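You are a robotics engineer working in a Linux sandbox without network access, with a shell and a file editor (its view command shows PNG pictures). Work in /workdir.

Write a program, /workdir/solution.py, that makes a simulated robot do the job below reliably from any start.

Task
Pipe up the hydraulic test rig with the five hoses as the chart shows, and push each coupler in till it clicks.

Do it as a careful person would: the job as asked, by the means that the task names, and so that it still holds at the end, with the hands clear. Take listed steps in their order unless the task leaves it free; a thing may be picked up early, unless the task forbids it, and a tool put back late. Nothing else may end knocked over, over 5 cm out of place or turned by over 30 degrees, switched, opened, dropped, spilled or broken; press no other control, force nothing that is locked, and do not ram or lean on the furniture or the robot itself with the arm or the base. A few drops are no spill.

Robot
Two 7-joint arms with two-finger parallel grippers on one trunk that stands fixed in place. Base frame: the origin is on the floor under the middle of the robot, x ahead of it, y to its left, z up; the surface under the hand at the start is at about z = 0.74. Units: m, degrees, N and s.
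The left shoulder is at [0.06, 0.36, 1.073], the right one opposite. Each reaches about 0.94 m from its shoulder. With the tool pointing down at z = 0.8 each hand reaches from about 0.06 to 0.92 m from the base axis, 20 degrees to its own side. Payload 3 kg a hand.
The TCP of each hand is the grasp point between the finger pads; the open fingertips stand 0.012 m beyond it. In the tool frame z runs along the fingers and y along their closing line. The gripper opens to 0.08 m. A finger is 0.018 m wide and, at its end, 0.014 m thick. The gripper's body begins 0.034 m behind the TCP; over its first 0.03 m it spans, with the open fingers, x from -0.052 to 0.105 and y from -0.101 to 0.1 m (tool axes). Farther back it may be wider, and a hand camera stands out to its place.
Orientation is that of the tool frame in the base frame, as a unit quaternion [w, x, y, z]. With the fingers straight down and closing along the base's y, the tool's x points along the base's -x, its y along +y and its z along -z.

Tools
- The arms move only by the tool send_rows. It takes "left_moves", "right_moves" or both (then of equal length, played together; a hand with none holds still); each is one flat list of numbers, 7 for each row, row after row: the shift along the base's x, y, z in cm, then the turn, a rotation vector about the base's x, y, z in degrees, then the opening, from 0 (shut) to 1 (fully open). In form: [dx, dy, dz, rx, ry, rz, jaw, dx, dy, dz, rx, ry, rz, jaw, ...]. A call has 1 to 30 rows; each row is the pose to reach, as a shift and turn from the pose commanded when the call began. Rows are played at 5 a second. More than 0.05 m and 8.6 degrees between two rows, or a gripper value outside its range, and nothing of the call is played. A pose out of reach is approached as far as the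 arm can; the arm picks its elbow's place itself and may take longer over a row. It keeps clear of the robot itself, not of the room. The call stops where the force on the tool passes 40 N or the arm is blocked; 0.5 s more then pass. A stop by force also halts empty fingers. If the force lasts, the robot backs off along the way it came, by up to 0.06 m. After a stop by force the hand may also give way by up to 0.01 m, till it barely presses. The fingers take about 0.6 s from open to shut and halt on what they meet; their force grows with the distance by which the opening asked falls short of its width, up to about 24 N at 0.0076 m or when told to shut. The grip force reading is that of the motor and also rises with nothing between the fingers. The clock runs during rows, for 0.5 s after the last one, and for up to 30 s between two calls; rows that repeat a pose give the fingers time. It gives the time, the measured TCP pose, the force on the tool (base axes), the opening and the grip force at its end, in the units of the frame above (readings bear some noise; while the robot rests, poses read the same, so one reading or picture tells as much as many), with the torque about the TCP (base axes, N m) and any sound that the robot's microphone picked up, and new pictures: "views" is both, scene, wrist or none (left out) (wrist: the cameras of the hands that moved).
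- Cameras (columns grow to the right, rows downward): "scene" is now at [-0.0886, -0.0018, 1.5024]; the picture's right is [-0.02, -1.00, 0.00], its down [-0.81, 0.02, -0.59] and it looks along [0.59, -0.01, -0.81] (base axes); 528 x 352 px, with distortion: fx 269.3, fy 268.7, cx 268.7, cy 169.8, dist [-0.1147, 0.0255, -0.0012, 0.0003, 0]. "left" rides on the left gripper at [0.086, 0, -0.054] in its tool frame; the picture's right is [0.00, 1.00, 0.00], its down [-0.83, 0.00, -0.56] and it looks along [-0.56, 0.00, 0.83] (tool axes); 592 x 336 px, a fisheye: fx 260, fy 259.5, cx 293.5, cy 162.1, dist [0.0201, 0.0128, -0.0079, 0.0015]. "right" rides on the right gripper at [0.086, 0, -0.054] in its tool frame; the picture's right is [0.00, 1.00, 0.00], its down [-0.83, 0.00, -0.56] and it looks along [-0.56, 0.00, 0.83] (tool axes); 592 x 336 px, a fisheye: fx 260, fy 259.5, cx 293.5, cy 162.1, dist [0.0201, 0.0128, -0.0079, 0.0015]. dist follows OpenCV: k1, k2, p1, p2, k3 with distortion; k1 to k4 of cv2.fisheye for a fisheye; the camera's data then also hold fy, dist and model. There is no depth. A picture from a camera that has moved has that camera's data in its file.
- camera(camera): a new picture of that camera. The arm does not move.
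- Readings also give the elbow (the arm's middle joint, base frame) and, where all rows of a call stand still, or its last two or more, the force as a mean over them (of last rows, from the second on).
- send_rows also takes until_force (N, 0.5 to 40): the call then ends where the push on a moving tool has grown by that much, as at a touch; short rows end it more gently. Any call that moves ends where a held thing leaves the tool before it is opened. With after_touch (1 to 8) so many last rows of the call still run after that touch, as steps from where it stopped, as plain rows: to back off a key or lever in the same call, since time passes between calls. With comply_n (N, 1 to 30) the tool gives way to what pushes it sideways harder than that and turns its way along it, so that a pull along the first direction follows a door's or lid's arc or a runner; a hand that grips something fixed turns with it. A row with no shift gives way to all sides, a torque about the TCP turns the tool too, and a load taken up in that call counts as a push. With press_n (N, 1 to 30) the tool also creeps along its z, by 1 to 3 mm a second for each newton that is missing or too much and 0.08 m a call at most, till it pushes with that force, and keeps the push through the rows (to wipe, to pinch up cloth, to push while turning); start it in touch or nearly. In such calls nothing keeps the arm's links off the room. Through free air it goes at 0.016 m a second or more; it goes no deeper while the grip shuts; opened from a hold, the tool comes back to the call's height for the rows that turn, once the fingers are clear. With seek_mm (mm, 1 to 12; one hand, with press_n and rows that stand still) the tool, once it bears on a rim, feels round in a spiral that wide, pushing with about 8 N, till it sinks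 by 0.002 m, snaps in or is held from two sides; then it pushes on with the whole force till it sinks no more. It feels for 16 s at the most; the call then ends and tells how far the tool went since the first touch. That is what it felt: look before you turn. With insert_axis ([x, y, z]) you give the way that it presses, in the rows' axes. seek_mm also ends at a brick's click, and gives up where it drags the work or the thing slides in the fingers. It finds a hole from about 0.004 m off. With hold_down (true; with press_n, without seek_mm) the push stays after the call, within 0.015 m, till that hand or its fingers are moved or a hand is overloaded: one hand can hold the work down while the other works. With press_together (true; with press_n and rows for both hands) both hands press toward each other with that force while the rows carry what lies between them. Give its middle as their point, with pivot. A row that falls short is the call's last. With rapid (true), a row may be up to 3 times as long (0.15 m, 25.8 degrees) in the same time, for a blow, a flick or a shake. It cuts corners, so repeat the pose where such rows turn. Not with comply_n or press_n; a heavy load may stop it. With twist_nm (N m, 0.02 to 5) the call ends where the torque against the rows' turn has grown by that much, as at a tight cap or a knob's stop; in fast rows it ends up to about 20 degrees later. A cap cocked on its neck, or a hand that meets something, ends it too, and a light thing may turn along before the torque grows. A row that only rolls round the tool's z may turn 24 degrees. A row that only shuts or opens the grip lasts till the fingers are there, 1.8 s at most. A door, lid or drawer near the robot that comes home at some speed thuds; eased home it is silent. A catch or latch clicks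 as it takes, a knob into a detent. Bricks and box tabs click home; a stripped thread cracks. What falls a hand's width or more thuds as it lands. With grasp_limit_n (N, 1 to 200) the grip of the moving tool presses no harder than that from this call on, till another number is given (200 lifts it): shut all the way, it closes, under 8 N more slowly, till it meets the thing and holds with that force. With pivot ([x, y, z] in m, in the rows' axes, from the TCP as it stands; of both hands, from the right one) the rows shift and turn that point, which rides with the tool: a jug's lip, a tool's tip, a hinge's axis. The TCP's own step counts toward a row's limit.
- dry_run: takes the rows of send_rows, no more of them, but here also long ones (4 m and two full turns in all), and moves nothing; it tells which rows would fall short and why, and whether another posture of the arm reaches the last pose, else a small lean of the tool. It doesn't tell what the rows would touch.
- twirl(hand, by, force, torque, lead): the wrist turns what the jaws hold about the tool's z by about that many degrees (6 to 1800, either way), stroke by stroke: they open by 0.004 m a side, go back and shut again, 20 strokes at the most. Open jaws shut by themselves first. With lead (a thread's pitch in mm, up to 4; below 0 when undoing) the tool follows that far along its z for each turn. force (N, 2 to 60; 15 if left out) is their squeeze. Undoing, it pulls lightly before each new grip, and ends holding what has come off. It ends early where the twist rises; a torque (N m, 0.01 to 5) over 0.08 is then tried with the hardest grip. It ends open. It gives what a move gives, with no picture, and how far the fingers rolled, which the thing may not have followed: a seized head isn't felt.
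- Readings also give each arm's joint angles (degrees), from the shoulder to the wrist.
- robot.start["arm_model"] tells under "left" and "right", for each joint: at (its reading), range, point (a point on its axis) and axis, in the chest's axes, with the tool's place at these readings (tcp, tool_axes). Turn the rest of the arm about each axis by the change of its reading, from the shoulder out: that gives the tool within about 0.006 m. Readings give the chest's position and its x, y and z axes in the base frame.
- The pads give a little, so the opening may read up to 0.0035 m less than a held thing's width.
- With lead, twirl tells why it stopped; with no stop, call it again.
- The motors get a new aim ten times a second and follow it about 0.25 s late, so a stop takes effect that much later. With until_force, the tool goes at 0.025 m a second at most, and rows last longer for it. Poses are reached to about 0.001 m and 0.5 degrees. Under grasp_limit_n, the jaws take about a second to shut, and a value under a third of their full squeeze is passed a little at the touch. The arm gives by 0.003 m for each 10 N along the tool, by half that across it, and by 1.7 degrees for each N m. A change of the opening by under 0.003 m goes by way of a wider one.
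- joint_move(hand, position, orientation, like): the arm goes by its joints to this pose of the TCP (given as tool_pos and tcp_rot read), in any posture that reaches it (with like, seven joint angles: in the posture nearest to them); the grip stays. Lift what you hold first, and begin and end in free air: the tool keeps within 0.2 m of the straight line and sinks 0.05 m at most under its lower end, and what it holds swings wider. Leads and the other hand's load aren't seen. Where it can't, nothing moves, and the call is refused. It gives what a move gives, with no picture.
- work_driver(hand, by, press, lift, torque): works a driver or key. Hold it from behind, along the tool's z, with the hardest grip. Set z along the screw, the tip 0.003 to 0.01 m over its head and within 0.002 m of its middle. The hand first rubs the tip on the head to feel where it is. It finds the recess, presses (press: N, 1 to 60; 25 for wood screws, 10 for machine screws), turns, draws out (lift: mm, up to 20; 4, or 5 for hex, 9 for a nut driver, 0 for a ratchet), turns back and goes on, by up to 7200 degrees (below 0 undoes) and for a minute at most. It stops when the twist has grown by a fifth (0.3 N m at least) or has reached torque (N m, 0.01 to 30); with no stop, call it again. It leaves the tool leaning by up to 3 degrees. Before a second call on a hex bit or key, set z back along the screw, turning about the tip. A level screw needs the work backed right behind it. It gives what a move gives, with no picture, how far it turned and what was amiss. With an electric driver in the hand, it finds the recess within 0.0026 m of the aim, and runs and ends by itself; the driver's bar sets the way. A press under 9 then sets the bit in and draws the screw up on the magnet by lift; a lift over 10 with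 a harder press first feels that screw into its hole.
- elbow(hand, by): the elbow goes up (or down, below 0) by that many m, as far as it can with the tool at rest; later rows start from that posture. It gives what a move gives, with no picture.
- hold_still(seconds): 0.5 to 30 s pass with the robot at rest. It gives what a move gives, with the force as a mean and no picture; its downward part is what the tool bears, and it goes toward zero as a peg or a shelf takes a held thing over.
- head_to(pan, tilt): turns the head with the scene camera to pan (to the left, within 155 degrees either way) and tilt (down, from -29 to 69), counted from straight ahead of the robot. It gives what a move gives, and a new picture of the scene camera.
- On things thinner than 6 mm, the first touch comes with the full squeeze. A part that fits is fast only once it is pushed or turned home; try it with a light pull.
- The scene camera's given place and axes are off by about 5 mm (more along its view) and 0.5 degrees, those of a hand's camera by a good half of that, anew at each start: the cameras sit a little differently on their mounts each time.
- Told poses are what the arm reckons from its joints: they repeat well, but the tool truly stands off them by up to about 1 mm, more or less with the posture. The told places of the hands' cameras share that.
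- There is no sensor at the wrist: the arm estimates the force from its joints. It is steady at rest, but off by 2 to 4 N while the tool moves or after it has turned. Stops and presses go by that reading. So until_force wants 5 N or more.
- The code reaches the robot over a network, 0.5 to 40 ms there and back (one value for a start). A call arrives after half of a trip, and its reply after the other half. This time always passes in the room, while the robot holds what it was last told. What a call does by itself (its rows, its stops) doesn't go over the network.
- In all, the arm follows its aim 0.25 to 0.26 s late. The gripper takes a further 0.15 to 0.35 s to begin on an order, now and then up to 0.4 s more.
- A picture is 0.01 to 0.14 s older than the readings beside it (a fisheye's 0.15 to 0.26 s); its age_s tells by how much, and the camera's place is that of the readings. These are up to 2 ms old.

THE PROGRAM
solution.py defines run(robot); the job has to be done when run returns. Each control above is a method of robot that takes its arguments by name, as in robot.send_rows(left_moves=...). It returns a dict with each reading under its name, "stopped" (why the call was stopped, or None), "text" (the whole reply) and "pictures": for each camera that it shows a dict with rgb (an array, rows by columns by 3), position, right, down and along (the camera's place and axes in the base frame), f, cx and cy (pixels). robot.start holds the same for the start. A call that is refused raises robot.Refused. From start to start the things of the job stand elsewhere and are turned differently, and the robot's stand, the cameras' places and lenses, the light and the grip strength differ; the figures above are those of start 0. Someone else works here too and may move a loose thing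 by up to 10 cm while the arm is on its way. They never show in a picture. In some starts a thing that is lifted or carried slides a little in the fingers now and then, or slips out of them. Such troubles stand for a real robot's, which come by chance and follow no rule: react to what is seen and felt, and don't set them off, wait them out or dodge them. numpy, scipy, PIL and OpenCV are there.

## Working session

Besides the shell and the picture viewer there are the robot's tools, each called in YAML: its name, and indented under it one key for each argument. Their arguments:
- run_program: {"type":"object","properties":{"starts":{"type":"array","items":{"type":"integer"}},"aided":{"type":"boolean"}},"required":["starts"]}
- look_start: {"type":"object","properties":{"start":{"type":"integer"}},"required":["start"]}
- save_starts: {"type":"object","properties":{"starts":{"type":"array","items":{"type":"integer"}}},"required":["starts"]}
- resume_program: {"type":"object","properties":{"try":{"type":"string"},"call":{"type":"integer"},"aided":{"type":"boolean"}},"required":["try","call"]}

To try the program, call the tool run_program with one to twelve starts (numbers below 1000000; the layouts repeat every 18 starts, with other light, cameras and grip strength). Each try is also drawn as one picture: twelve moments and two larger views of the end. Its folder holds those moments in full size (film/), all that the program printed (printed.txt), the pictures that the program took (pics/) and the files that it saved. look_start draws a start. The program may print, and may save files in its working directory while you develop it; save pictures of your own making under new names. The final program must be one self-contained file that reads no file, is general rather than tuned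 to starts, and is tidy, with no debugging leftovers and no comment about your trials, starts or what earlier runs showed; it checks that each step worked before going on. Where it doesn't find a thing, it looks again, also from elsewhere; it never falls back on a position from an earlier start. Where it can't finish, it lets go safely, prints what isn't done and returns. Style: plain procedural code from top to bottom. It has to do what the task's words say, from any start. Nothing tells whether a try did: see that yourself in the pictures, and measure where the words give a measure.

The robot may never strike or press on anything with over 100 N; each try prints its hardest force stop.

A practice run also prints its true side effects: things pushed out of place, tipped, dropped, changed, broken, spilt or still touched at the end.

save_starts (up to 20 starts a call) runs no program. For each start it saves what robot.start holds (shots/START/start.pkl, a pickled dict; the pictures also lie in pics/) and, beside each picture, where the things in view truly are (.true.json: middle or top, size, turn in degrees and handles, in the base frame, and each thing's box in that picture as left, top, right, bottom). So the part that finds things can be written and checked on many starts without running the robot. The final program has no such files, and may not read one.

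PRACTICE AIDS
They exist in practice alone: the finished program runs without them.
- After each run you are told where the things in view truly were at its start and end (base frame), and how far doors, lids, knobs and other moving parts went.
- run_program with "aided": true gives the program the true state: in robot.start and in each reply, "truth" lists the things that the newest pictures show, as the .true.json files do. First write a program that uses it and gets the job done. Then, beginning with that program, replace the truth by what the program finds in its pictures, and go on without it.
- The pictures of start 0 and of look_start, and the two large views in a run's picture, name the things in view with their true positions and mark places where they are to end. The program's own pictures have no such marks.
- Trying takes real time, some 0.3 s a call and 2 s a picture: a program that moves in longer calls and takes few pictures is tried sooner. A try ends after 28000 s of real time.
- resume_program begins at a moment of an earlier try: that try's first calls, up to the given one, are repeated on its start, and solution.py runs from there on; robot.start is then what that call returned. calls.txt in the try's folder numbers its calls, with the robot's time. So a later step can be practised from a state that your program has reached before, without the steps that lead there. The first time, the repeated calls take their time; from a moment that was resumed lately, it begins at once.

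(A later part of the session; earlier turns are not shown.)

```bash
cd /workdir && cat build.sh && wc -l src/* && cat src/00_head.py src/10_geometry.py src/20_rig.py
```

```text
#!/bin/bash
cd /workdir; cat src/*.py $1 dev/dbg.py > solution.py; python3 -m py_compile solution.py; date
   76 src/00_head.py
  116 src/10_geometry.py
  141 src/20_rig.py
  188 src/30_hoses.py
   94 src/35_coupler.py
  233 src/40_arms.py
  314 src/50_plans.py
  308 src/60_steps.py
 1470 total
"""Pipes up the hydraulic test rig: reads the chart, then plugs in both couplers of each hose."""

import itertools

import cv2
import numpy as np
from scipy import ndimage
from scipy.optimize import least_squares
from scipy.spatial import cKDTree
from scipy.spatial.transform import Rotation as Rot

X, Y, Z = np.eye(3)
TABLE_Z = 0.74
HANDS = ("left", "right")
COLOURS = ("blue", "red", "yellow", "green", "black")

# The rig in its own frame: the origin lies on the table under the valve's middle port, x runs
# into the port face and y to the left. A part is x from, to, y from, to, z from, to, and a colour.
RIG_PARTS = [
    ((-0.003, 0.118, -0.370, 0.290, 0.000, 0.006), (45, 47, 52)),      # base plate
    ((0.000, 0.072, 0.205, 0.275, 0.000, 0.098), (170, 172, 178)),     # tank
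    ((0.024, 0.046, 0.229, 0.251, 0.098, 0.107), (50, 52, 58)),        # its cap
    ((0.000, 0.050, 0.147, 0.193, 0.000, 0.078), (170, 130, 35)),      # pump
    ((0.050, 0.108, 0.153, 0.187, 0.000, 0.068), (130, 30, 30)),       # its motor
    ((0.000, 0.060, -0.095, 0.095, 0.000, 0.078), (165, 166, 172)),    # valve
    ((0.022, 0.038, -0.026, -0.011, 0.078, 0.090), (170, 135, 50)),    # its two levers
    ((0.022, 0.038, -0.082, -0.066, 0.078, 0.090), (170, 135, 50)),
    ((0.000, 0.060, -0.169, -0.133, 0.000, 0.078), (80, 86, 98)),      # boom ram's two feet
    ((0.000, 0.060, -0.239, -0.203, 0.000, 0.078), (80, 86, 98)),
    ((0.015, 0.040, -0.246, -0.126, 0.078, 0.102), (205, 160, 40)),    # its barrel
    ((0.018, 0.038, -0.300, -0.246, 0.082, 0.099), (110, 115, 125)),   # its rod
    ((0.000, 0.060, -0.346, -0.306, 0.000, 0.078), (80, 86, 98)),      # tipper's foot
    ((0.012, 0.040, -0.340, -0.312, 0.078, 0.130), (50, 50, 55)),      # its barrel
    ((0.016, 0.036, -0.336, -0.316, 0.130, 0.158), (150, 150, 155)),   # its rod
]
RIG_BOXES = np.array([part[0] for part in RIG_PARTS])
PORT_NAMES = ("TANK", "PUMP", "T", "P", "A", "B", "C", "UP", "DOWN", "TIP")
PORTS = np.array([[0.0, y, 0.049] for y in
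                  (0.239, 0.169, 0.074, 0.037, 0.0, -0.037, -0.074, -0.151, -0.221, -0.326)])

# The bench that the rig is bolted to, and the room behind it where the chart and cartons stand, in the rig's frame.
BENCH_FRONT, BENCH_LEFT, BENCH_RIGHT = -0.265, 0.550, -0.630
MAP_X, MAP_Y = np.arange(-0.28, 0.12, 0.001), np.arange(BENCH_RIGHT, BENCH_LEFT, 0.001)
LOOPS_X, LOOPS_Y, LOOPS_Z = np.arange(-0.16, -0.023, 0.001), np.arange(-0.39, 0.30, 0.001), 0.044
BACK_BOXES = np.array([(0.12, 0.50, -0.42, 0.29, 0.0, 0.27), (0.24, 0.50, BENCH_RIGHT, BENCH_LEFT, 0.0, 0.15)])

# The hand in the tool frame: body, front box, camera, its bracket and the wrist.
HAND_BOXES = np.array([(-0.019, 0.019, -0.102, 0.102, -0.105, -0.035), (-0.052, -0.019, -0.017, 0.017, -0.082, -0.043),
                       (0.077, 0.106, -0.013, 0.013, -0.080, -0.049), (0.019, 0.090, -0.005, 0.005, -0.100, -0.068),
                       (-0.045, 0.045, -0.085, 0.085, -0.160, -0.105)])
FINGERTIP = 0.012
CAMERA_P = np.array([0.0863, 0.0, -0.0537])
CAMERA_R = np.array([[0.0, -0.82741, -0.5616], [1.0, 0.0, 0.0], [0.0, -0.5616, 0.82741]])

# The grip: the tool's tilt, the TCP behind the sleeve's middle and over the bench, and the opening.
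TILT, GRIP_BACK, GRIP_Z, GAPE = 10.0, 0.005, 0.0140, 0.025
OVER = 0.115

# The hoses: their colours as shares of the bench's, and their lengths from sleeve to sleeve.
SHARES = np.array([(0.33, 0.52, 0.95), (1.12, 0.33, 0.31), (1.27, 1.06, 0.23), (0.34, 0.77, 0.42)])
LENGTHS = dict(blue=0.31, red=0.29, yellow=0.30, green=0.32, black=0.37)
# How far behind a coupler that is held level its stiff hose hangs down.
HANG = 0.11

# A coupler along its axis, from the middle of its six-sided sleeve, and that axis over the bench.
TIP_END, SLEEVE_END, FERRULE_END = 0.020, 0.010, -0.0195
TIP_RADIUS, SLEEVE_RADIUS, FERRULE_RADIUS = 0.0025, 0.0075, 0.0038
AXIS_Z = 0.0065
# Seen from behind, its rounded edges make it seem to droop by so many degrees.
ROUNDED_EDGES = 2.2

world = {}


class Failed(Exception):
    """A step did not work."""


# ---------------------------------------------------------------- geometry and cameras

def unit(v):
    v = np.asarray(v, float)
    return v / (np.linalg.norm(v, axis=-1, keepdims=True) + 1e-12)


def norm(v):
    return np.linalg.norm(v, axis=-1)


def wrap(deg):
    return (deg + 180.0) % 360.0 - 180.0


def turn(axis, deg):
    return Rot.from_rotvec(unit(axis) * np.radians(deg)).as_matrix()


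def heading(yaw):
    return np.array([np.cos(np.radians(yaw)), np.sin(np.radians(yaw)), 0.0])


def yaw_of(v):
    return float(np.degrees(np.arctan2(v[1], v[0])))


def at_height(p, z):
    return np.array([p[0], p[1], z])


def tool_axes(yaw, tilt=0.0, roll=0.0):
    """Fingers down, the hand camera looking along yaw; tilt swings the fingertips ahead."""
    return turn(Z, yaw) @ turn(X, roll) @ turn(Y, -tilt) @ np.diag([-1.0, 1.0, -1.0])


def as_view(pic):
    u, _, vt = np.linalg.svd(np.array([pic["right"], pic["down"], pic["along"]], float).T)
    return dict(rgb=np.asarray(pic["rgb"], np.float32), p=np.array(pic["position"], float), R=u @ vt,
                f=np.array([pic["f"], pic.get("fy", pic["f"])]), c=np.array([pic["cx"], pic["cy"]]),
                k=np.array(pic.get("dist", np.zeros(5)), float), fisheye=pic.get("model") == "fisheye")


def remounted(view, mount):
    """The view with its camera shifted and turned by mount, in the camera's own axes."""
    return dict(view, p=view["p"] + view["R"] @ mount[:3], R=view["R"] @ Rot.from_rotvec(mount[3:6]).as_matrix())


def project(view, points):
    q = (np.asarray(points, float) - view["p"]) @ view["R"]
    k = view["k"]
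    if view["fisheye"]:
        r = np.hypot(q[..., 0], q[..., 1]) + 1e-12
        t = np.minimum(np.arctan2(r, q[..., 2]), 1.6)
        u = t * t
        s = t * (1 + u * (k[0] + u * (k[1] + u * (k[2] + u * k[3])))) / r
        x, y = q[..., 0] * s, q[..., 1] * s
    else:
        depth = np.maximum(q[..., 2], 1e-3)
        a, b = q[..., 0] / depth, q[..., 1] / depth
        r = a * a + b * b
        g = 1 + r * (k[0] + r * (k[1] + r * k[4]))
        x = a * g + 2 * k[2] * a * b + k[3] * (r + 2 * a * a)
        y = b * g + k[2] * (r + 2 * b * b) + 2 * k[3] * a * b
    return np.stack([x, y], -1) * view["f"] + view["c"]


def rays(view, pixels):
    pixels = np.asarray(pixels, float)
    lens = np.array([[view["f"][0], 0, view["c"][0]], [0, view["f"][1], view["c"][1]], [0, 0, 1]])
    undo = cv2.fisheye.undistortPoints if view["fisheye"] else cv2.undistortPoints
    flat = undo(pixels.reshape(-1, 1, 2), lens, view["k"]).reshape(-1, 2)
    return (unit(np.c_[flat, np.ones(len(flat))]) @ view["R"].T).reshape(pixels.shape[:-1] + (3,))


def in_picture(view, pixels, margin=2):
    rows, cols = view["rgb"].shape[:2]
    inside = ((pixels[..., 0] > margin) & (pixels[..., 0] < cols - 1 - margin)
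              & (pixels[..., 1] > margin) & (pixels[..., 1] < rows - 1 - margin))
    if view["fisheye"]:
        inside = inside & (norm(pixels - view["c"]) < 0.49 * cols - margin)
    return inside


def sample(image, pixels, how=cv2.INTER_LINEAR):
    """The image's values at a two-dimensional array of pixel positions."""
    pixels = np.clip(pixels, -1e4, 1e4).astype(np.float32)
    return cv2.remap(image, pixels[..., 0], pixels[..., 1], how, borderMode=cv2.BORDER_REPLICATE)


def rays_hit_boxes(start, end, boxes, grow=0.0):
    """Whether the segments from start to end pass through any of the axis-parallel boxes."""
    way = end - start
    way = np.where(np.abs(way) < 1e-9, 1e-9, way)
    hit = np.zeros(way.shape[:-1], bool)
    for box in boxes:
        a, b = (box[0::2] - grow - start) / way, (box[1::2] + grow - start) / way
        enter, leave = np.minimum(a, b).max(-1), np.maximum(a, b).min(-1)
        hit |= (enter < leave) & (leave > 0) & (enter < 1)
    return hit


def gap_to_boxes(points, boxes):
    """Distance of each point to the nearest axis-parallel box, below zero inside one."""
    out = np.maximum(boxes[:, 0::2] - points[..., None, :], points[..., None, :] - boxes[:, 1::2])
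    return (norm(np.maximum(out, 0)) + np.minimum(out.max(-1), 0)).min(-1)


def from_rig(points):
    return world["rig_p"] + np.asarray(points, float) @ turn(Z, world["rig_yaw"]).T


def to_rig(points):
    return (np.asarray(points, float) - world["rig_p"]) @ turn(Z, world["rig_yaw"])


# ---------------------------------------------------------------- finding the rig and the table

def colour_features(rgb):
    r, g, b = rgb[..., 0], rgb[..., 1], rgb[..., 2]
    return np.stack([(r + g + b) / 3, (r + g) / 2 - b, r - g], -1)


def find_rig(view, near=None):
    """Slides the rig's model over the table; gives its best place, yaw and correlation."""
    points, colours = [], []
    for (x0, x1, y0, y1, z0, z1), colour in RIG_PARTS + [((-0.03, 0.13, -0.41, 0.33, -0.001, 0.0), (185,) * 3)]:
        xs, ys, zs = [lo + (hi - lo) * (np.arange(n) + 0.5) / n for lo, hi in ((x0, x1), (y0, y1), (z0, z1))
                      for n in [max(1, round((hi - lo) / 0.012))]]
        faces = [(x, y, z1 + 1e-4) for x in xs for y in ys] + [(x0 - 1e-4, y, z) for y in ys for z in zs]
        points += faces
        colours += [colour] * len(faces)
    points, colours = np.array(points), colour_features(np.array(colours, float))

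    def best_of(poses, eye, stride, blur):
        seen = np.flatnonzero(~rays_hit_boxes(points, eye, RIG_BOXES))[::stride]
        model = colours[seen] - colours[seen].mean(0)
        image = colour_features(cv2.GaussianBlur(view["rgb"], (0, 0), blur))
        scores = []
        for part in np.array_split(poses, len(poses) // 1500 + 1):
            spin = Rot.from_euler("z", part[:, 2], degrees=True).as_matrix()
            placed = points[seen] @ spin.transpose(0, 2, 1) + np.c_[part[:, :2], np.full(len(part), TABLE_Z)][:, None]
            got = sample(image, project(view, placed))
            got -= got.mean(1, keepdims=True)
            scores.append((got * model).sum((1, 2)) / np.sqrt((got ** 2 + 20).sum((1, 2)) * (model ** 2).sum()))
        scores = np.concatenate(scores)
        return poses[scores.argmax()], scores.max()

    pose = near
    if near is None:
        grid = itertools.product(np.arange(0.36, 0.9, 0.02), np.arange(-0.35, 0.45, 0.02), np.arange(-30, 31, 5.0))
        pose, _ = best_of(np.array(list(grid)), np.array([-0.65, 0.0, 0.76]), 5, 2.0)
    for size in (1.0, 0.3, 0.1):
        steps = np.array(list(itertools.product(range(-3, 4), repeat=3))) * [0.006, 0.006, 1.5]
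        eye = (view["p"] - at_height(pose, TABLE_Z)) @ turn(Z, pose[2])
        pose, score = best_of(pose + size * steps, eye, 1, 0.7)
    return at_height(pose, TABLE_Z), float(pose[2]), float(score)


def soft_disc(radius, edge, blur):
    return 0.5 - 0.5 * np.tanh((radius - edge) / blur)


def find_ring(view, guess, reach):
    """Where the middle of the brass ring near guess meets the port face, or None."""
    ahead, side = heading(world["rig_yaw"]), heading(world["rig_yaw"] + 90)
    sight = guess - view["p"]
    if unit(sight) @ ahead < 0.55 or not in_picture(view, project(view, guess), 20):
        return None
    blur = 0.9 * norm(sight) / view["f"][0]
    steps = 0.0004 * np.arange(-int(reach / 0.0004) - 17, int(reach / 0.0004) + 18)
    patch = sample(view["rgb"], project(view, guess + steps[None, :, None] * side + steps[:, None, None] * Z))
    warmth = (patch[..., 0] - patch[..., 2]) / (patch[..., 0] + patch[..., 2] + 20)
    radius = 0.0004 * np.hypot(*np.mgrid[-17:18, -17:18])
    match = cv2.matchTemplate(warmth, np.float32(1 - soft_disc(radius, 0.0042, blur)), cv2.TM_CCOEFF_NORMED,
                              mask=np.float32(radius < 0.0068))
    match = np.nan_to_num(match, posinf=0)
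    row, col = np.unravel_index(match.argmax(), match.shape)
    if match.max() < 0.75:
        return None
    middle = guess + steps[col + 17] * side + steps[row + 17] * Z

    half = int(0.014 / blur) + 1
    pixels = np.mgrid[-half:half + 1, -half:half + 1].reshape(2, -1).T + project(view, middle).astype(int)
    pixels = pixels[in_picture(view, pixels, 0)]
    lines = rays(view, pixels)
    offsets = view["p"] - middle + lines * ((middle - view["p"]) @ ahead / (lines @ ahead))[:, None]
    keep = norm(offsets) < 0.010
    flat, colours = 1000 * offsets[keep] @ np.c_[side, Z], view["rgb"][pixels[keep, 1], pixels[keep, 0]]

    def misfit(q):
        r = norm(flat - q[:2])
        discs = np.stack([np.ones_like(r)] + [soft_disc(r, edge * q[2], 1000 * blur * q[3])
                                              for edge in (3.2, 4.3, 7.4)], 1)
        return (colours - discs @ np.linalg.lstsq(discs, colours, rcond=None)[0]).ravel()

    fit = least_squares(misfit, [0.01, 0.01, 1, 1], loss="soft_l1", f_scale=6,
                        bounds=([-2, -2, 0.85, 0.4], [2, 2, 1.15, 2.5]), max_nfev=15)
    if norm(fit.x[:2]) > 1.2 or np.median(np.abs(fit.fun)) > 9:
        return None
    return middle + (fit.x[0] * side + fit.x[1] * Z) / 1000


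def fit_ports(views):
    """Sets the rig's place from the rings in these views; gives how many of them agree."""
    seen = []
    for view in views:
        for port in PORTS:
            ring = find_ring(view, from_rig(port), 0.010)
            if ring is not None:
                seen.append((view, port, project(view, ring)))
    if len(seen) < 4:
        return 0
    before = np.r_[world["rig_p"], world["rig_yaw"]]

    def misfit(q):
        return np.concatenate([project(view, q[:3] + turn(Z, q[3]) @ port) - pixel for view, port, pixel in seen])

    fit = least_squares(misfit, before, loss="cauchy", x_scale=[0.001, 0.001, 0.001, 0.2])
    agree = int((norm(fit.fun.reshape(-1, 2)) < 2.5).sum())
    if agree >= 4:
        world.update(rig_p=fit.x[:3], rig_yaw=float(fit.x[3]))
    dbg('ports', fit.x.round(4), [(round(s[1][1], 3), *e.round(1).tolist()) for s, e in zip(seen, fit.fun.reshape(-1, 2))])
    return agree


def find_mount(view, width):
    """How a hand camera really sits, from the outlines of the two finger pads; None if unclear."""
    view = dict(view, p=CAMERA_P, R=CAMERA_R)
    outline = [((0.0088, 0.0015, 0.0104), (0.0088, 0.0070, 0.0104), Z),
               ((0.0088, 0.0096, -0.0015), (0.0088, 0.0096, 0.0084), Y),
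               ((0.0068, 0.0087, -0.0045), (-0.0068, 0.0087, -0.0045), Y),
               ((-0.0088, 0.0010, -0.0045), (-0.0088, 0.0060, -0.0045), -Z)]
    points = np.array([(np.linspace(a, b, 8) + Y * width / 2) * [1, s, 1] for s in (1, -1) for a, b, _ in outline])
    outward = np.array([[out * [1, s, 1]] for s in (1, -1) for _, _, out in outline])
    pixels = project(view, points)
    normals = unit(np.gradient(pixels, axis=1))[..., ::-1] * [-1, 1]
    normals *= np.sign(((project(view, points + 0.001 * outward) - pixels) * normals).sum(-1, keepdims=True))
    points, normals = points.reshape(-1, 3), normals.reshape(-1, 2)
    grey = cv2.GaussianBlur(view["rgb"].mean(-1), (0, 0), 0.8)
    across = np.arange(-0.009, 0.0091, 0.0006)
    shifts = np.array(list(itertools.product(across, across, np.arange(-0.015, 0.0151, 0.0015))))
    pixels = project(view, points - (shifts @ CAMERA_R.T)[:, None])
    best = np.clip(sample(grey, pixels + 2.5 * normals) - sample(grey, pixels - 2.5 * normals), -20, 60).mean(1).argmax()
    lines = pixels[best][:, None] + np.arange(-3, 3.01, 0.1)[:, None] * normals[:, None]
    rise = sample(grey, lines + normals[:, None], cv2.INTER_CUBIC) - sample(grey, lines - normals[:, None], cv2.INTER_CUBIC)
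    edges, clear = lines[np.arange(len(lines)), rise.argmax(1)], rise.max(1) > 12

    def misfit(mount):
        off = ((project(remounted(view, mount), points) - edges) * normals).sum(1)[clear]
        return np.r_[off / 0.5, mount / [0.002, 0.002, 0.004, 0.004, 0.004, 0.004]]

    fit = least_squares(misfit, np.r_[shifts[best], 0, 0, 0], loss="soft_l1", x_scale=0.001)
    dbg('mount', (fit.x * 1e3).round(2), (np.abs(fit.fun[:-6]) < 1.2).sum())
    return fit.x if (np.abs(fit.fun[:-6]) < 1.2).sum() >= 44 else None
```

```bash
cd /workdir && cat src/30_hoses.py src/35_coupler.py
```

```text
# ---------------------------------------------------------------- reading the chart, finding the hoses

def hidden_by_hand(view, points):
    """Whether the view's own fingers or palm stand between its camera and the points."""
    half = view["width"] / 2
    boxes = [(-0.012, 0.012, *sorted((s * (half - 0.003), s * (half + wide))), -0.04, far)
             for s in (1, -1) for wide, far in ((0.019, 0.015), (0.040, -0.012))]
    boxes.append((-0.022, 0.022, -0.105, 0.105, -0.06, -0.032))
    eye, points = [(p - view["tool_p"]) @ view["tool_R"] for p in (view["p"], points)]
    return rays_hit_boxes(eye, points, np.array(boxes))


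def against_ground(picture, seen):
    """Each pixel's colour as a share of that of the plain ground around it."""
    ground = np.median(picture[seen], 0) if seen.any() else np.ones(3, np.float32)
    for _ in range(2):
        ground = np.float32(cv2.medianBlur(np.uint8(np.where(seen[..., None], picture, ground)), 51))
        plain = (seen & (np.abs(picture - ground).max(-1) < 0.2 * ground.max(-1)))[..., None]
        weight = np.float32(plain) + 1e-3
        ground = cv2.blur(np.where(plain, picture, ground) * weight, (41, 41)) / cv2.blur(weight, (41, 41))[..., None]
    return np.where(seen[..., None], (picture + 1) / (ground + 1), 1)


def bench_colour(view):
    """The colour of the bench under a hand's camera."""
    return np.median(view["rgb"][20:140, 150:-150], (0, 1)) + 1


def colour_cover(share):
    """How much of each pixel each of the five hose colours covers; brass counts as yellow."""
    tint, pure = [(s - s.mean(-1, keepdims=True)) / np.maximum(s.max(-1, keepdims=True), 0.5) for s in (share, SHARES)]
    toward = tint @ unit(pure).T
    cover = np.clip(np.where(toward == toward.max(-1, keepdims=True), 1.25 * toward / norm(pure) - 0.1, 0), 0, 1)
    black = np.clip((0.68 - share.max(-1)) / 0.33, 0, 1) * np.clip(1.3 - 3 * cover.max(-1), 0, 1)
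    return np.float32(np.concatenate([cover, black[..., None]], -1))


def read_chart(view):
    """The two ports of each colour, from the order of the ten lines that leave the chart's terminals."""
    side, down = np.arange(0.5, -0.5, -0.001), np.arange(-0.2, 0.2, 0.001)
    board = np.array([0.28, 0.0, 0.13]) + side[None, :, None] * Y + down[:, None, None] * (turn(Y, 36) @ -Z)
    pixels = project(view, from_rig(board))
    cover = colour_cover(against_ground(sample(view["rgb"], pixels), in_picture(view, pixels)))
    cover = ndimage.minimum_filter1d(cover, 9, axis=0)
    labels = np.where(cover.max(-1) > 0.4, cover.argmax(-1), -1)
    votes, columns = {}, np.arange(len(side))
    for row, slope in itertools.product(range(0, len(down), 2), np.arange(-0.2, 0.21, 0.02)):
        line = labels[np.clip(row + slope * (columns - len(side) / 2), 0, len(down) - 1).astype(int), columns]
        cuts = np.flatnonzero(np.diff(line)) + 1
        strokes = [int(line[a]) for a, b in zip(cuts, cuts[1:]) if line[a] >= 0 and 3 <= b - a <= 14]
        for first in range(len(strokes) - 9):
            order = tuple(strokes[first:first + 10])
            if all(order.count(k) == 2 for k in range(5)) and len(set(order[2:7])) == 5:
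                votes[order] = votes.get(order, 0) + 1
    dbg('chart', votes)
    order = max(votes, key=votes.get, default=None)
    if order is None or votes[order] < max(5, 0.7 * sum(votes.values())):
        return None
    return {colour: [port for port in range(10) if order[port] == k] for k, colour in enumerate(COLOURS)}


def disc(radius):
    return np.float32(np.hypot(*np.mgrid[-9:10, -9:10]) < radius)


def bench_map(view, xs=MAP_X, ys=MAP_Y, z=AXIS_Z):
    """The hose colours at one height over the bench, on a millimetre grid of the rig's frame."""
    grid = np.stack(np.meshgrid(xs, ys, [z], indexing="ij"), -1)[:, :, 0]
    coarse = grid[1::3, 1::3]
    seen = (in_picture(view, project(view, from_rig(coarse)), 4) & ~hidden_by_hand(view, from_rig(coarse))
            & ~rays_hit_boxes(to_rig(view["p"]), coarse, RIG_BOXES, 0.004) & (coarse[..., 0] > BENCH_FRONT)
            & (coarse[..., 1] < BENCH_LEFT) & (coarse[..., 1] > BENCH_RIGHT + 0.012))
    seen = cv2.resize(np.uint8(seen), grid.shape[1::-1], interpolation=cv2.INTER_NEAREST) > 0
    picture = sample(view["rgb"], project(view, from_rig(grid)), cv2.INTER_CUBIC).clip(0, 255)
    share = against_ground(picture, seen)
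    cover = colour_cover(share)
    # A black sleeve's top may glare grey: that counts as black where black or brass encloses it.
    enclosed = cv2.morphologyEx(cover[..., 4] + cover[..., 2], cv2.MORPH_CLOSE, np.uint8(disc(8.5)))
    grey = np.clip((0.85 - share.max(-1)) / 0.15, 0, 1) * np.clip(1.3 - 3 * cover[..., :4].max(-1), 0, 1)
    cover[..., 4] = np.maximum(cover[..., 4], np.minimum(grey, 2 * enclosed - 0.5))
    return dict(cover=cover, corner=np.array([xs[0], ys[0]]), range=np.where(seen, norm(grid - to_rig(view["p"])), np.inf))


def on_map(bench, points, layer="cover"):
    """A map's values at points of the rig's frame."""
    cells = np.rint((np.asarray(points)[..., :2] - bench["corner"]) * 1000).astype(int)
    cells = np.clip(cells, 0, np.array(bench[layer].shape[:2]) - 1)
    return bench[layer][cells[..., 0], cells[..., 1]]


def patch(along, across):
    """A grid of level points, from millimetres."""
    return np.array(list(itertools.product(along, across, [0]))) / 1000


def find_ends(bench):
    """The couplers that lie on a map: colour, the sleeve's middle and the way the tip points."""
    yaws = np.arange(-180, 180, 3.0)
    spins = Rot.from_euler("z", yaws, degrees=True).as_matrix().transpose(0, 2, 1)
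    ends = []
    for k, colour in enumerate(COLOURS):
        thick = cv2.filter2D(bench["cover"][..., k], -1, disc(6.6) / disc(6.6).sum())
        blobs, count = ndimage.label(thick > 0.72)
        for blob in range(1, count + 1):
            cells = np.argwhere(blobs == blob)
            p = at_height(bench["corner"] + np.average(cells, 0, thick[blobs == blob] - 0.7) / 1000, AXIS_Z)

            def cover(layer, along, across):
                return on_map(bench, p + patch(along, across) @ spins)[..., layer].reshape(len(yaws), len(along), -1)

            score = (cover(k, range(-9, 10, 2), range(-6, 7, 2)).mean((1, 2))
                     - cover(k, range(-16, 17, 2), (-13, -11, 11, 13)).mean((1, 2))
                     + 0.6 * cover(2, range(-19, -12), range(-2, 3)).mean((1, 2))
                     + 0.4 * cover(2, range(13, 20), range(-2, 3)).mean((1, 2))
                     + cover(k, range(-38, -23, 2), range(-3, 4)).max(2).mean(1)
                     - cover(k, range(26, 39, 2), range(-3, 4)).max(2).mean(1))
            if 12 < len(cells) < 520 and score.max() > 1.3:
                ends.append(dict(colour=colour, p=p, yaw=float(yaws[score.argmax()]), score=float(score.max())))
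    return ends


def follow_hose(bench, end):
    """Points along the hose behind a coupler, 5 mm apart, as far as it can be followed."""
    k = COLOURS.index(end["colour"])
    yaw, trail, lost = end["yaw"] + 180, [end["p"] - 0.02 * heading(end["yaw"])], 0
    bends = np.arange(-32, 33, 4.0)
    while len(trail) < (LENGTHS[end["colour"]] - 0.04) / 0.005 and lost < 9:
        ways = np.array([heading(yaw + bend) for bend in bends])
        cover = on_map(bench, trail[-1] + ways[:, None] * np.arange(0.003, 0.021, 0.002)[:, None])
        best = ((cover[..., k] + 0.3 * cover.max(-1)).mean(1) - (bends / 90) ** 2).argmax()
        yaw += bends[best]
        trail.append(trail[-1] + 0.005 * ways[best])
        lost = 0 if cover[best, :2, k].max() > 0.25 else lost + 1
    return np.array(trail[:len(trail) - lost])


def ports_of(colour, plugged):
    return [port for port in world["chart"][colour] if (port in world["plugged"]) == plugged]


def last_seen(bench, colour, start):
    """Where a hose that comes from start goes out of sight, as a list of one end or none."""
    pieces, _ = ndimage.label(bench["cover"][..., COLOURS.index(colour)] > 0.5, np.ones((3, 3)))
    points = bench["corner"] + np.argwhere((pieces > 0) & (np.bincount(pieces.ravel())[pieces] > 150)) / 1000
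    if len(points) == 0:
        return []
    last = points[norm(points - start[:2]).argmax()]
    yaw = yaw_of(last - points[norm(points - last) < 0.03].mean(0))
    return [dict(colour=colour, p=at_height(last, AXIS_Z) + 0.017 * heading(yaw), yaw=yaw, score=0.0)]


def loose_ends(bench, colour):
    """A hose's unplugged ends; if no coupler shows, the place where the hose goes out of sight."""
    count, held = len(ports_of(colour, False)), ports_of(colour, True)
    ends = sorted([end for end in bench["ends"] if end["colour"] == colour], key=lambda end: -end["score"])
    return (ends or last_seen(bench, colour, PORTS[held[0]] if held else -0.05 * X))[:count]


def joined(maps):
    """One map from those of several views, each place from the nearest ones."""
    nearest = np.min([part["range"] for part in maps], 0)
    return dict(cover=np.max([part["cover"] * (part["range"] < nearest + 0.015)[..., None] for part in maps], 0),
                corner=maps[0]["corner"])


def map_hoses(views):
    """The bench's map with the lying couplers and their hoses, and a second one at the height of the plugged loops."""
    maps = [bench_map(view) for view in views]
    bench = dict(joined(maps), ends=[], loops=joined([bench_map(view, LOOPS_X, LOOPS_Y, LOOPS_Z) for view in views]))
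    found = [(on_map(part, end["p"], "range") - 0.15 * end["score"], end) for part in maps for end in find_ends(part)]
    for _, end in sorted(found, key=lambda pair: pair[0]):
        twins = [other for other in bench["ends"] if other["colour"] == end["colour"] and norm(other["p"] - end["p"]) < 0.025]
        around = on_map(bench, end["p"] + patch(range(-8, 9), range(-8, 9)))[:, COLOURS.index(end["colour"])]
        if around.mean() > 0.35 and not twins:
            bench["ends"].append(end)
    bench["ends"] = [dict(end, trail=follow_hose(bench, end)) for colour in COLOURS for end in loose_ends(bench, colour)]
    return bench


def sits_in_port(bench, views, colour, port):
    """Whether a hose of this colour leaves a port; a coloured sleeve, unlike a black one, shows that by itself."""
    k, view = COLOURS.index(colour), min(views, key=lambda view: norm(view["p"] - from_rig(PORTS[port])))
    sleeve = sample(view["rgb"], project(view, from_rig(PORTS[port] + patch(range(-17, -3), range(-3, 4))[None])))
    hose = on_map(bench["loops"], PORTS[port] + patch(range(-44, -24), range(-8, 9)))[:, [k, 2]]
    return (np.minimum(2 * hose.reshape(20, -1).max(1), 1).mean() > 0.6
            or colour != "black" and colour_cover(sleeve / bench_colour(view))[..., k].mean() > 0.6)


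def coupler_outline(eye):
    """What an eye behind a coupler sees of it, in its own frame.

    That is: edges of four points, whether each turns brighter (1) or darker (-1) toward the tip,
    and points on the sleeve, on the brass and just beyond the sleeve.
    """
    def ring(along, radius, degrees):
        angle = np.radians(degrees)
        return np.stack([along + 0 * angle, radius * np.cos(angle), radius * np.sin(angle)], -1)

    def solid(points):
        x, out = points[..., 0], norm(points[..., 1:])
        flats = (points @ ring(0, 1, np.arange(30, 360, 60)).T).max(-1)
        return (((np.abs(x) < SLEEVE_END) & (flats < AXIS_Z - 1e-4)) | ((x > -0.03) & (x < 0.019) & (out < 0.0023))
                | ((x > FERRULE_END) & (x < 0) & (out < FERRULE_RADIUS - 1e-4)))

    def seen(points, start=0.001):
        return ~solid(points[..., None, :] + unit(eye - points)[..., None, :] * np.arange(start, 0.04, 0.001)[:, None]).any(-1)

    def arcs(along, radius, middles):
        return [ring(along, radius, facing + middle + np.linspace(-23, 23, 4)) for middle in middles]

    def lines(starts, stops):
        return list(np.linspace(starts, stops, 6, axis=1)[:, 1:-1])

    facing = np.degrees(np.arctan2(eye[2], eye[1]))
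    flanks, crown = facing + np.array([-90, 90]), facing + np.array([-40, 0, 40])
    front, rear = [ring(x, SLEEVE_RADIUS, np.arange(0, 420, 60)) for x in (SLEEVE_END, -SLEEVE_END)]
    groups = [(lines(front[:6], front[1:]) + lines(front[:6], rear[:6]) + arcs(0.019, TIP_RADIUS, (-30, 30)), 0),
              (lines(ring(FERRULE_END, FERRULE_RADIUS, flanks), ring(-SLEEVE_END, FERRULE_RADIUS, flanks)), 0),
              (lines(ring(0.015, TIP_RADIUS, flanks), ring(0.019, TIP_RADIUS, flanks)), 0),
              (arcs(FERRULE_END, FERRULE_RADIUS, (-120, -60, 0, 60, 120)), 0),
              (arcs(-SLEEVE_END, FERRULE_RADIUS, (-60, 0, 60)), -1), (lines(rear[:6], rear[1:]), 1)]
    edges = np.array([edge for group, _ in groups for edge in group])
    signs = np.array([sign for group, sign in groups for _ in group]) * (unit(edges.mean(1)[:, 1:]) @ unit(eye[1:]) > 0.7)
    sleeve = np.concatenate([ring(x, AXIS_Z, np.arange(30, 360, 60)) for x in np.linspace(-0.008, 0.008, 5)]
                            + [ring(-SLEEVE_END, 0.0055, np.arange(0, 360, 30))])
    brass = np.concatenate([ring(FERRULE_END, 0.0031, facing + np.arange(-90, 91, 30)), ring(0.017, TIP_RADIUS, crown)]
                           + [ring(x, FERRULE_RADIUS, crown) for x in (-0.017, -0.013)])
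    beyond = np.concatenate([ring(SLEEVE_END + 0.001, out, facing + np.arange(-30, 31, 10)) for out in (0.009, 0.011)])
    shown = seen(edges).all(1)
    return edges[shown], signs[shown], sleeve[seen(sleeve)], brass[seen(brass)], beyond[seen(beyond, -0.03)]


def fit_coupler(view, colour, p, R, spread, roll=0.0):
    """Fits a coupler's outline near the pose p, R; gives its pose and how well it matches.

    spread bounds the search: shifts along the coupler's axes in mm, and turns about them in degrees.
    """
    rgb = view["rgb"]
    share = cv2.GaussianBlur(rgb, (0, 0), 0.7) / bench_colour(view)
    tones = np.minimum(1.7 * colour_cover(share)[..., [COLOURS.index(colour), 2]], 1)
    if colour == "yellow":
        orange = np.clip(((share[..., 0] - share[..., 1]) / np.maximum(share[..., 0] - share[..., 2], 0.05) - 0.24) / 0.08, 0, 1)
        tones *= np.stack([1 - orange, orange], -1)
    tones = cv2.GaussianBlur(tones, (0, 0), 0.8)
    random = np.random.default_rng(0)
    tries, best = random.uniform(-1, 1, (12000, 6)), (p, R @ turn(X, roll))
    for blur in (2.0, 1.7, 1.4, 1.2, 1.0, 0.9, 0.9, 0.9, 0.9):
        edges, signs, *patches = coupler_outline((view["p"] - best[0]) @ best[1])
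        drawn = project(view, best[0] + edges @ best[1].T)
        strokes = np.gradient(drawn, axis=1)
        normals, weights = unit(strokes)[..., ::-1] * [-1, 1], np.sqrt(norm(strokes).sum(1))
        signs = signs * np.sign(normals.mean(1) @ (project(view, best[0] + 0.01 * best[1][:, 0]) - project(view, best[0])))
        places = p + (tries * spread)[:, :3] / 1000 @ R.T
        axes = R @ Rot.from_euler("xyz", (tries * spread)[:, 3:] + roll * X, degrees=True).as_matrix()
        rim, sleeve, brass, beyond = [project(view, places[:, None] + points.reshape(-1, 3) @ axes.transpose(0, 2, 1))
                                      for points in (edges, *patches)]
        smooth = np.log(cv2.GaussianBlur(rgb, (0, 0), blur) + 25)
        slope = sum(sample(cv2.Sobel(smooth, -1, 1 - k, k, scale=blur / 8), rim) * np.float32(normals[..., k]).reshape(-1, 1)
                    for k in (0, 1)).reshape(len(tries), -1, 4, 3).mean(2)
        sharp = (np.log1p(norm(slope) / 0.02) * np.where(slope[..., :2].sum(-1) * signs < 0, -1, 1)) @ weights / weights.sum()
        paint = sample(tones, sleeve)[..., 0].mean(1) - 0.5 * sample(tones, beyond)[..., 0].mean(1)
        metal = sample(tones, brass)[..., 1].mean(1)
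        ranks = np.argsort(0.06 * (tries ** 2).sum(1) - sharp - 0.4 * blur * (paint + metal))[:40]
        best, good = (places[ranks[0]], axes[ranks[0]]), tries[ranks]
        scatter = random.multivariate_normal(np.zeros(6), 0.5 * np.cov(good.T) + 1e-6 * np.eye(6), 1500)
        tries = np.r_[good, np.clip(good[random.integers(0, 20, 1500)] + scatter, -1.2, 1.2)]
    dbg('fit', colour, (good[0] * spread).round(1), 'sharp %.2f tone %.2f %.2f' % (sharp[ranks[0]], paint[ranks[0]], metal[ranks[0]]))
    return (*best, float((sharp * (paint + metal) / 2)[ranks[0]]))


def fit_held(view, colour, ahead):
    """The pose of a coupler that is held that far ahead of the TCP; a narrow grip bears on its flats."""
    R, roll = view["tool_R"] @ tool_axes(0, TILT).T, 30.0 * (view["width"] < 0.0127)
    p = view["tool_p"] + R @ [ahead, 0.0, AXIS_Z - GRIP_Z - 0.001]
    fits = [fit_coupler(view, colour, p, R, [0.3, 1.5, 6, 8, 10, 0.5], roll)]
    rise = fits[0][1][:, 0] @ R[:, 2]
    if abs(rise) > 0.1:
        fits.append(fit_coupler(view, colour, p, R @ turn(Y, -20 * np.sign(rise)), [2, 1.5, 6, 8, 12, 0.5], roll))
    p, axes, match = fits[-1] if fits[-1][2] > fits[0][2] + 0.15 else fits[0]
    return p, turn(R[:, 1], -ROUNDED_EDGES) @ axes, match
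```

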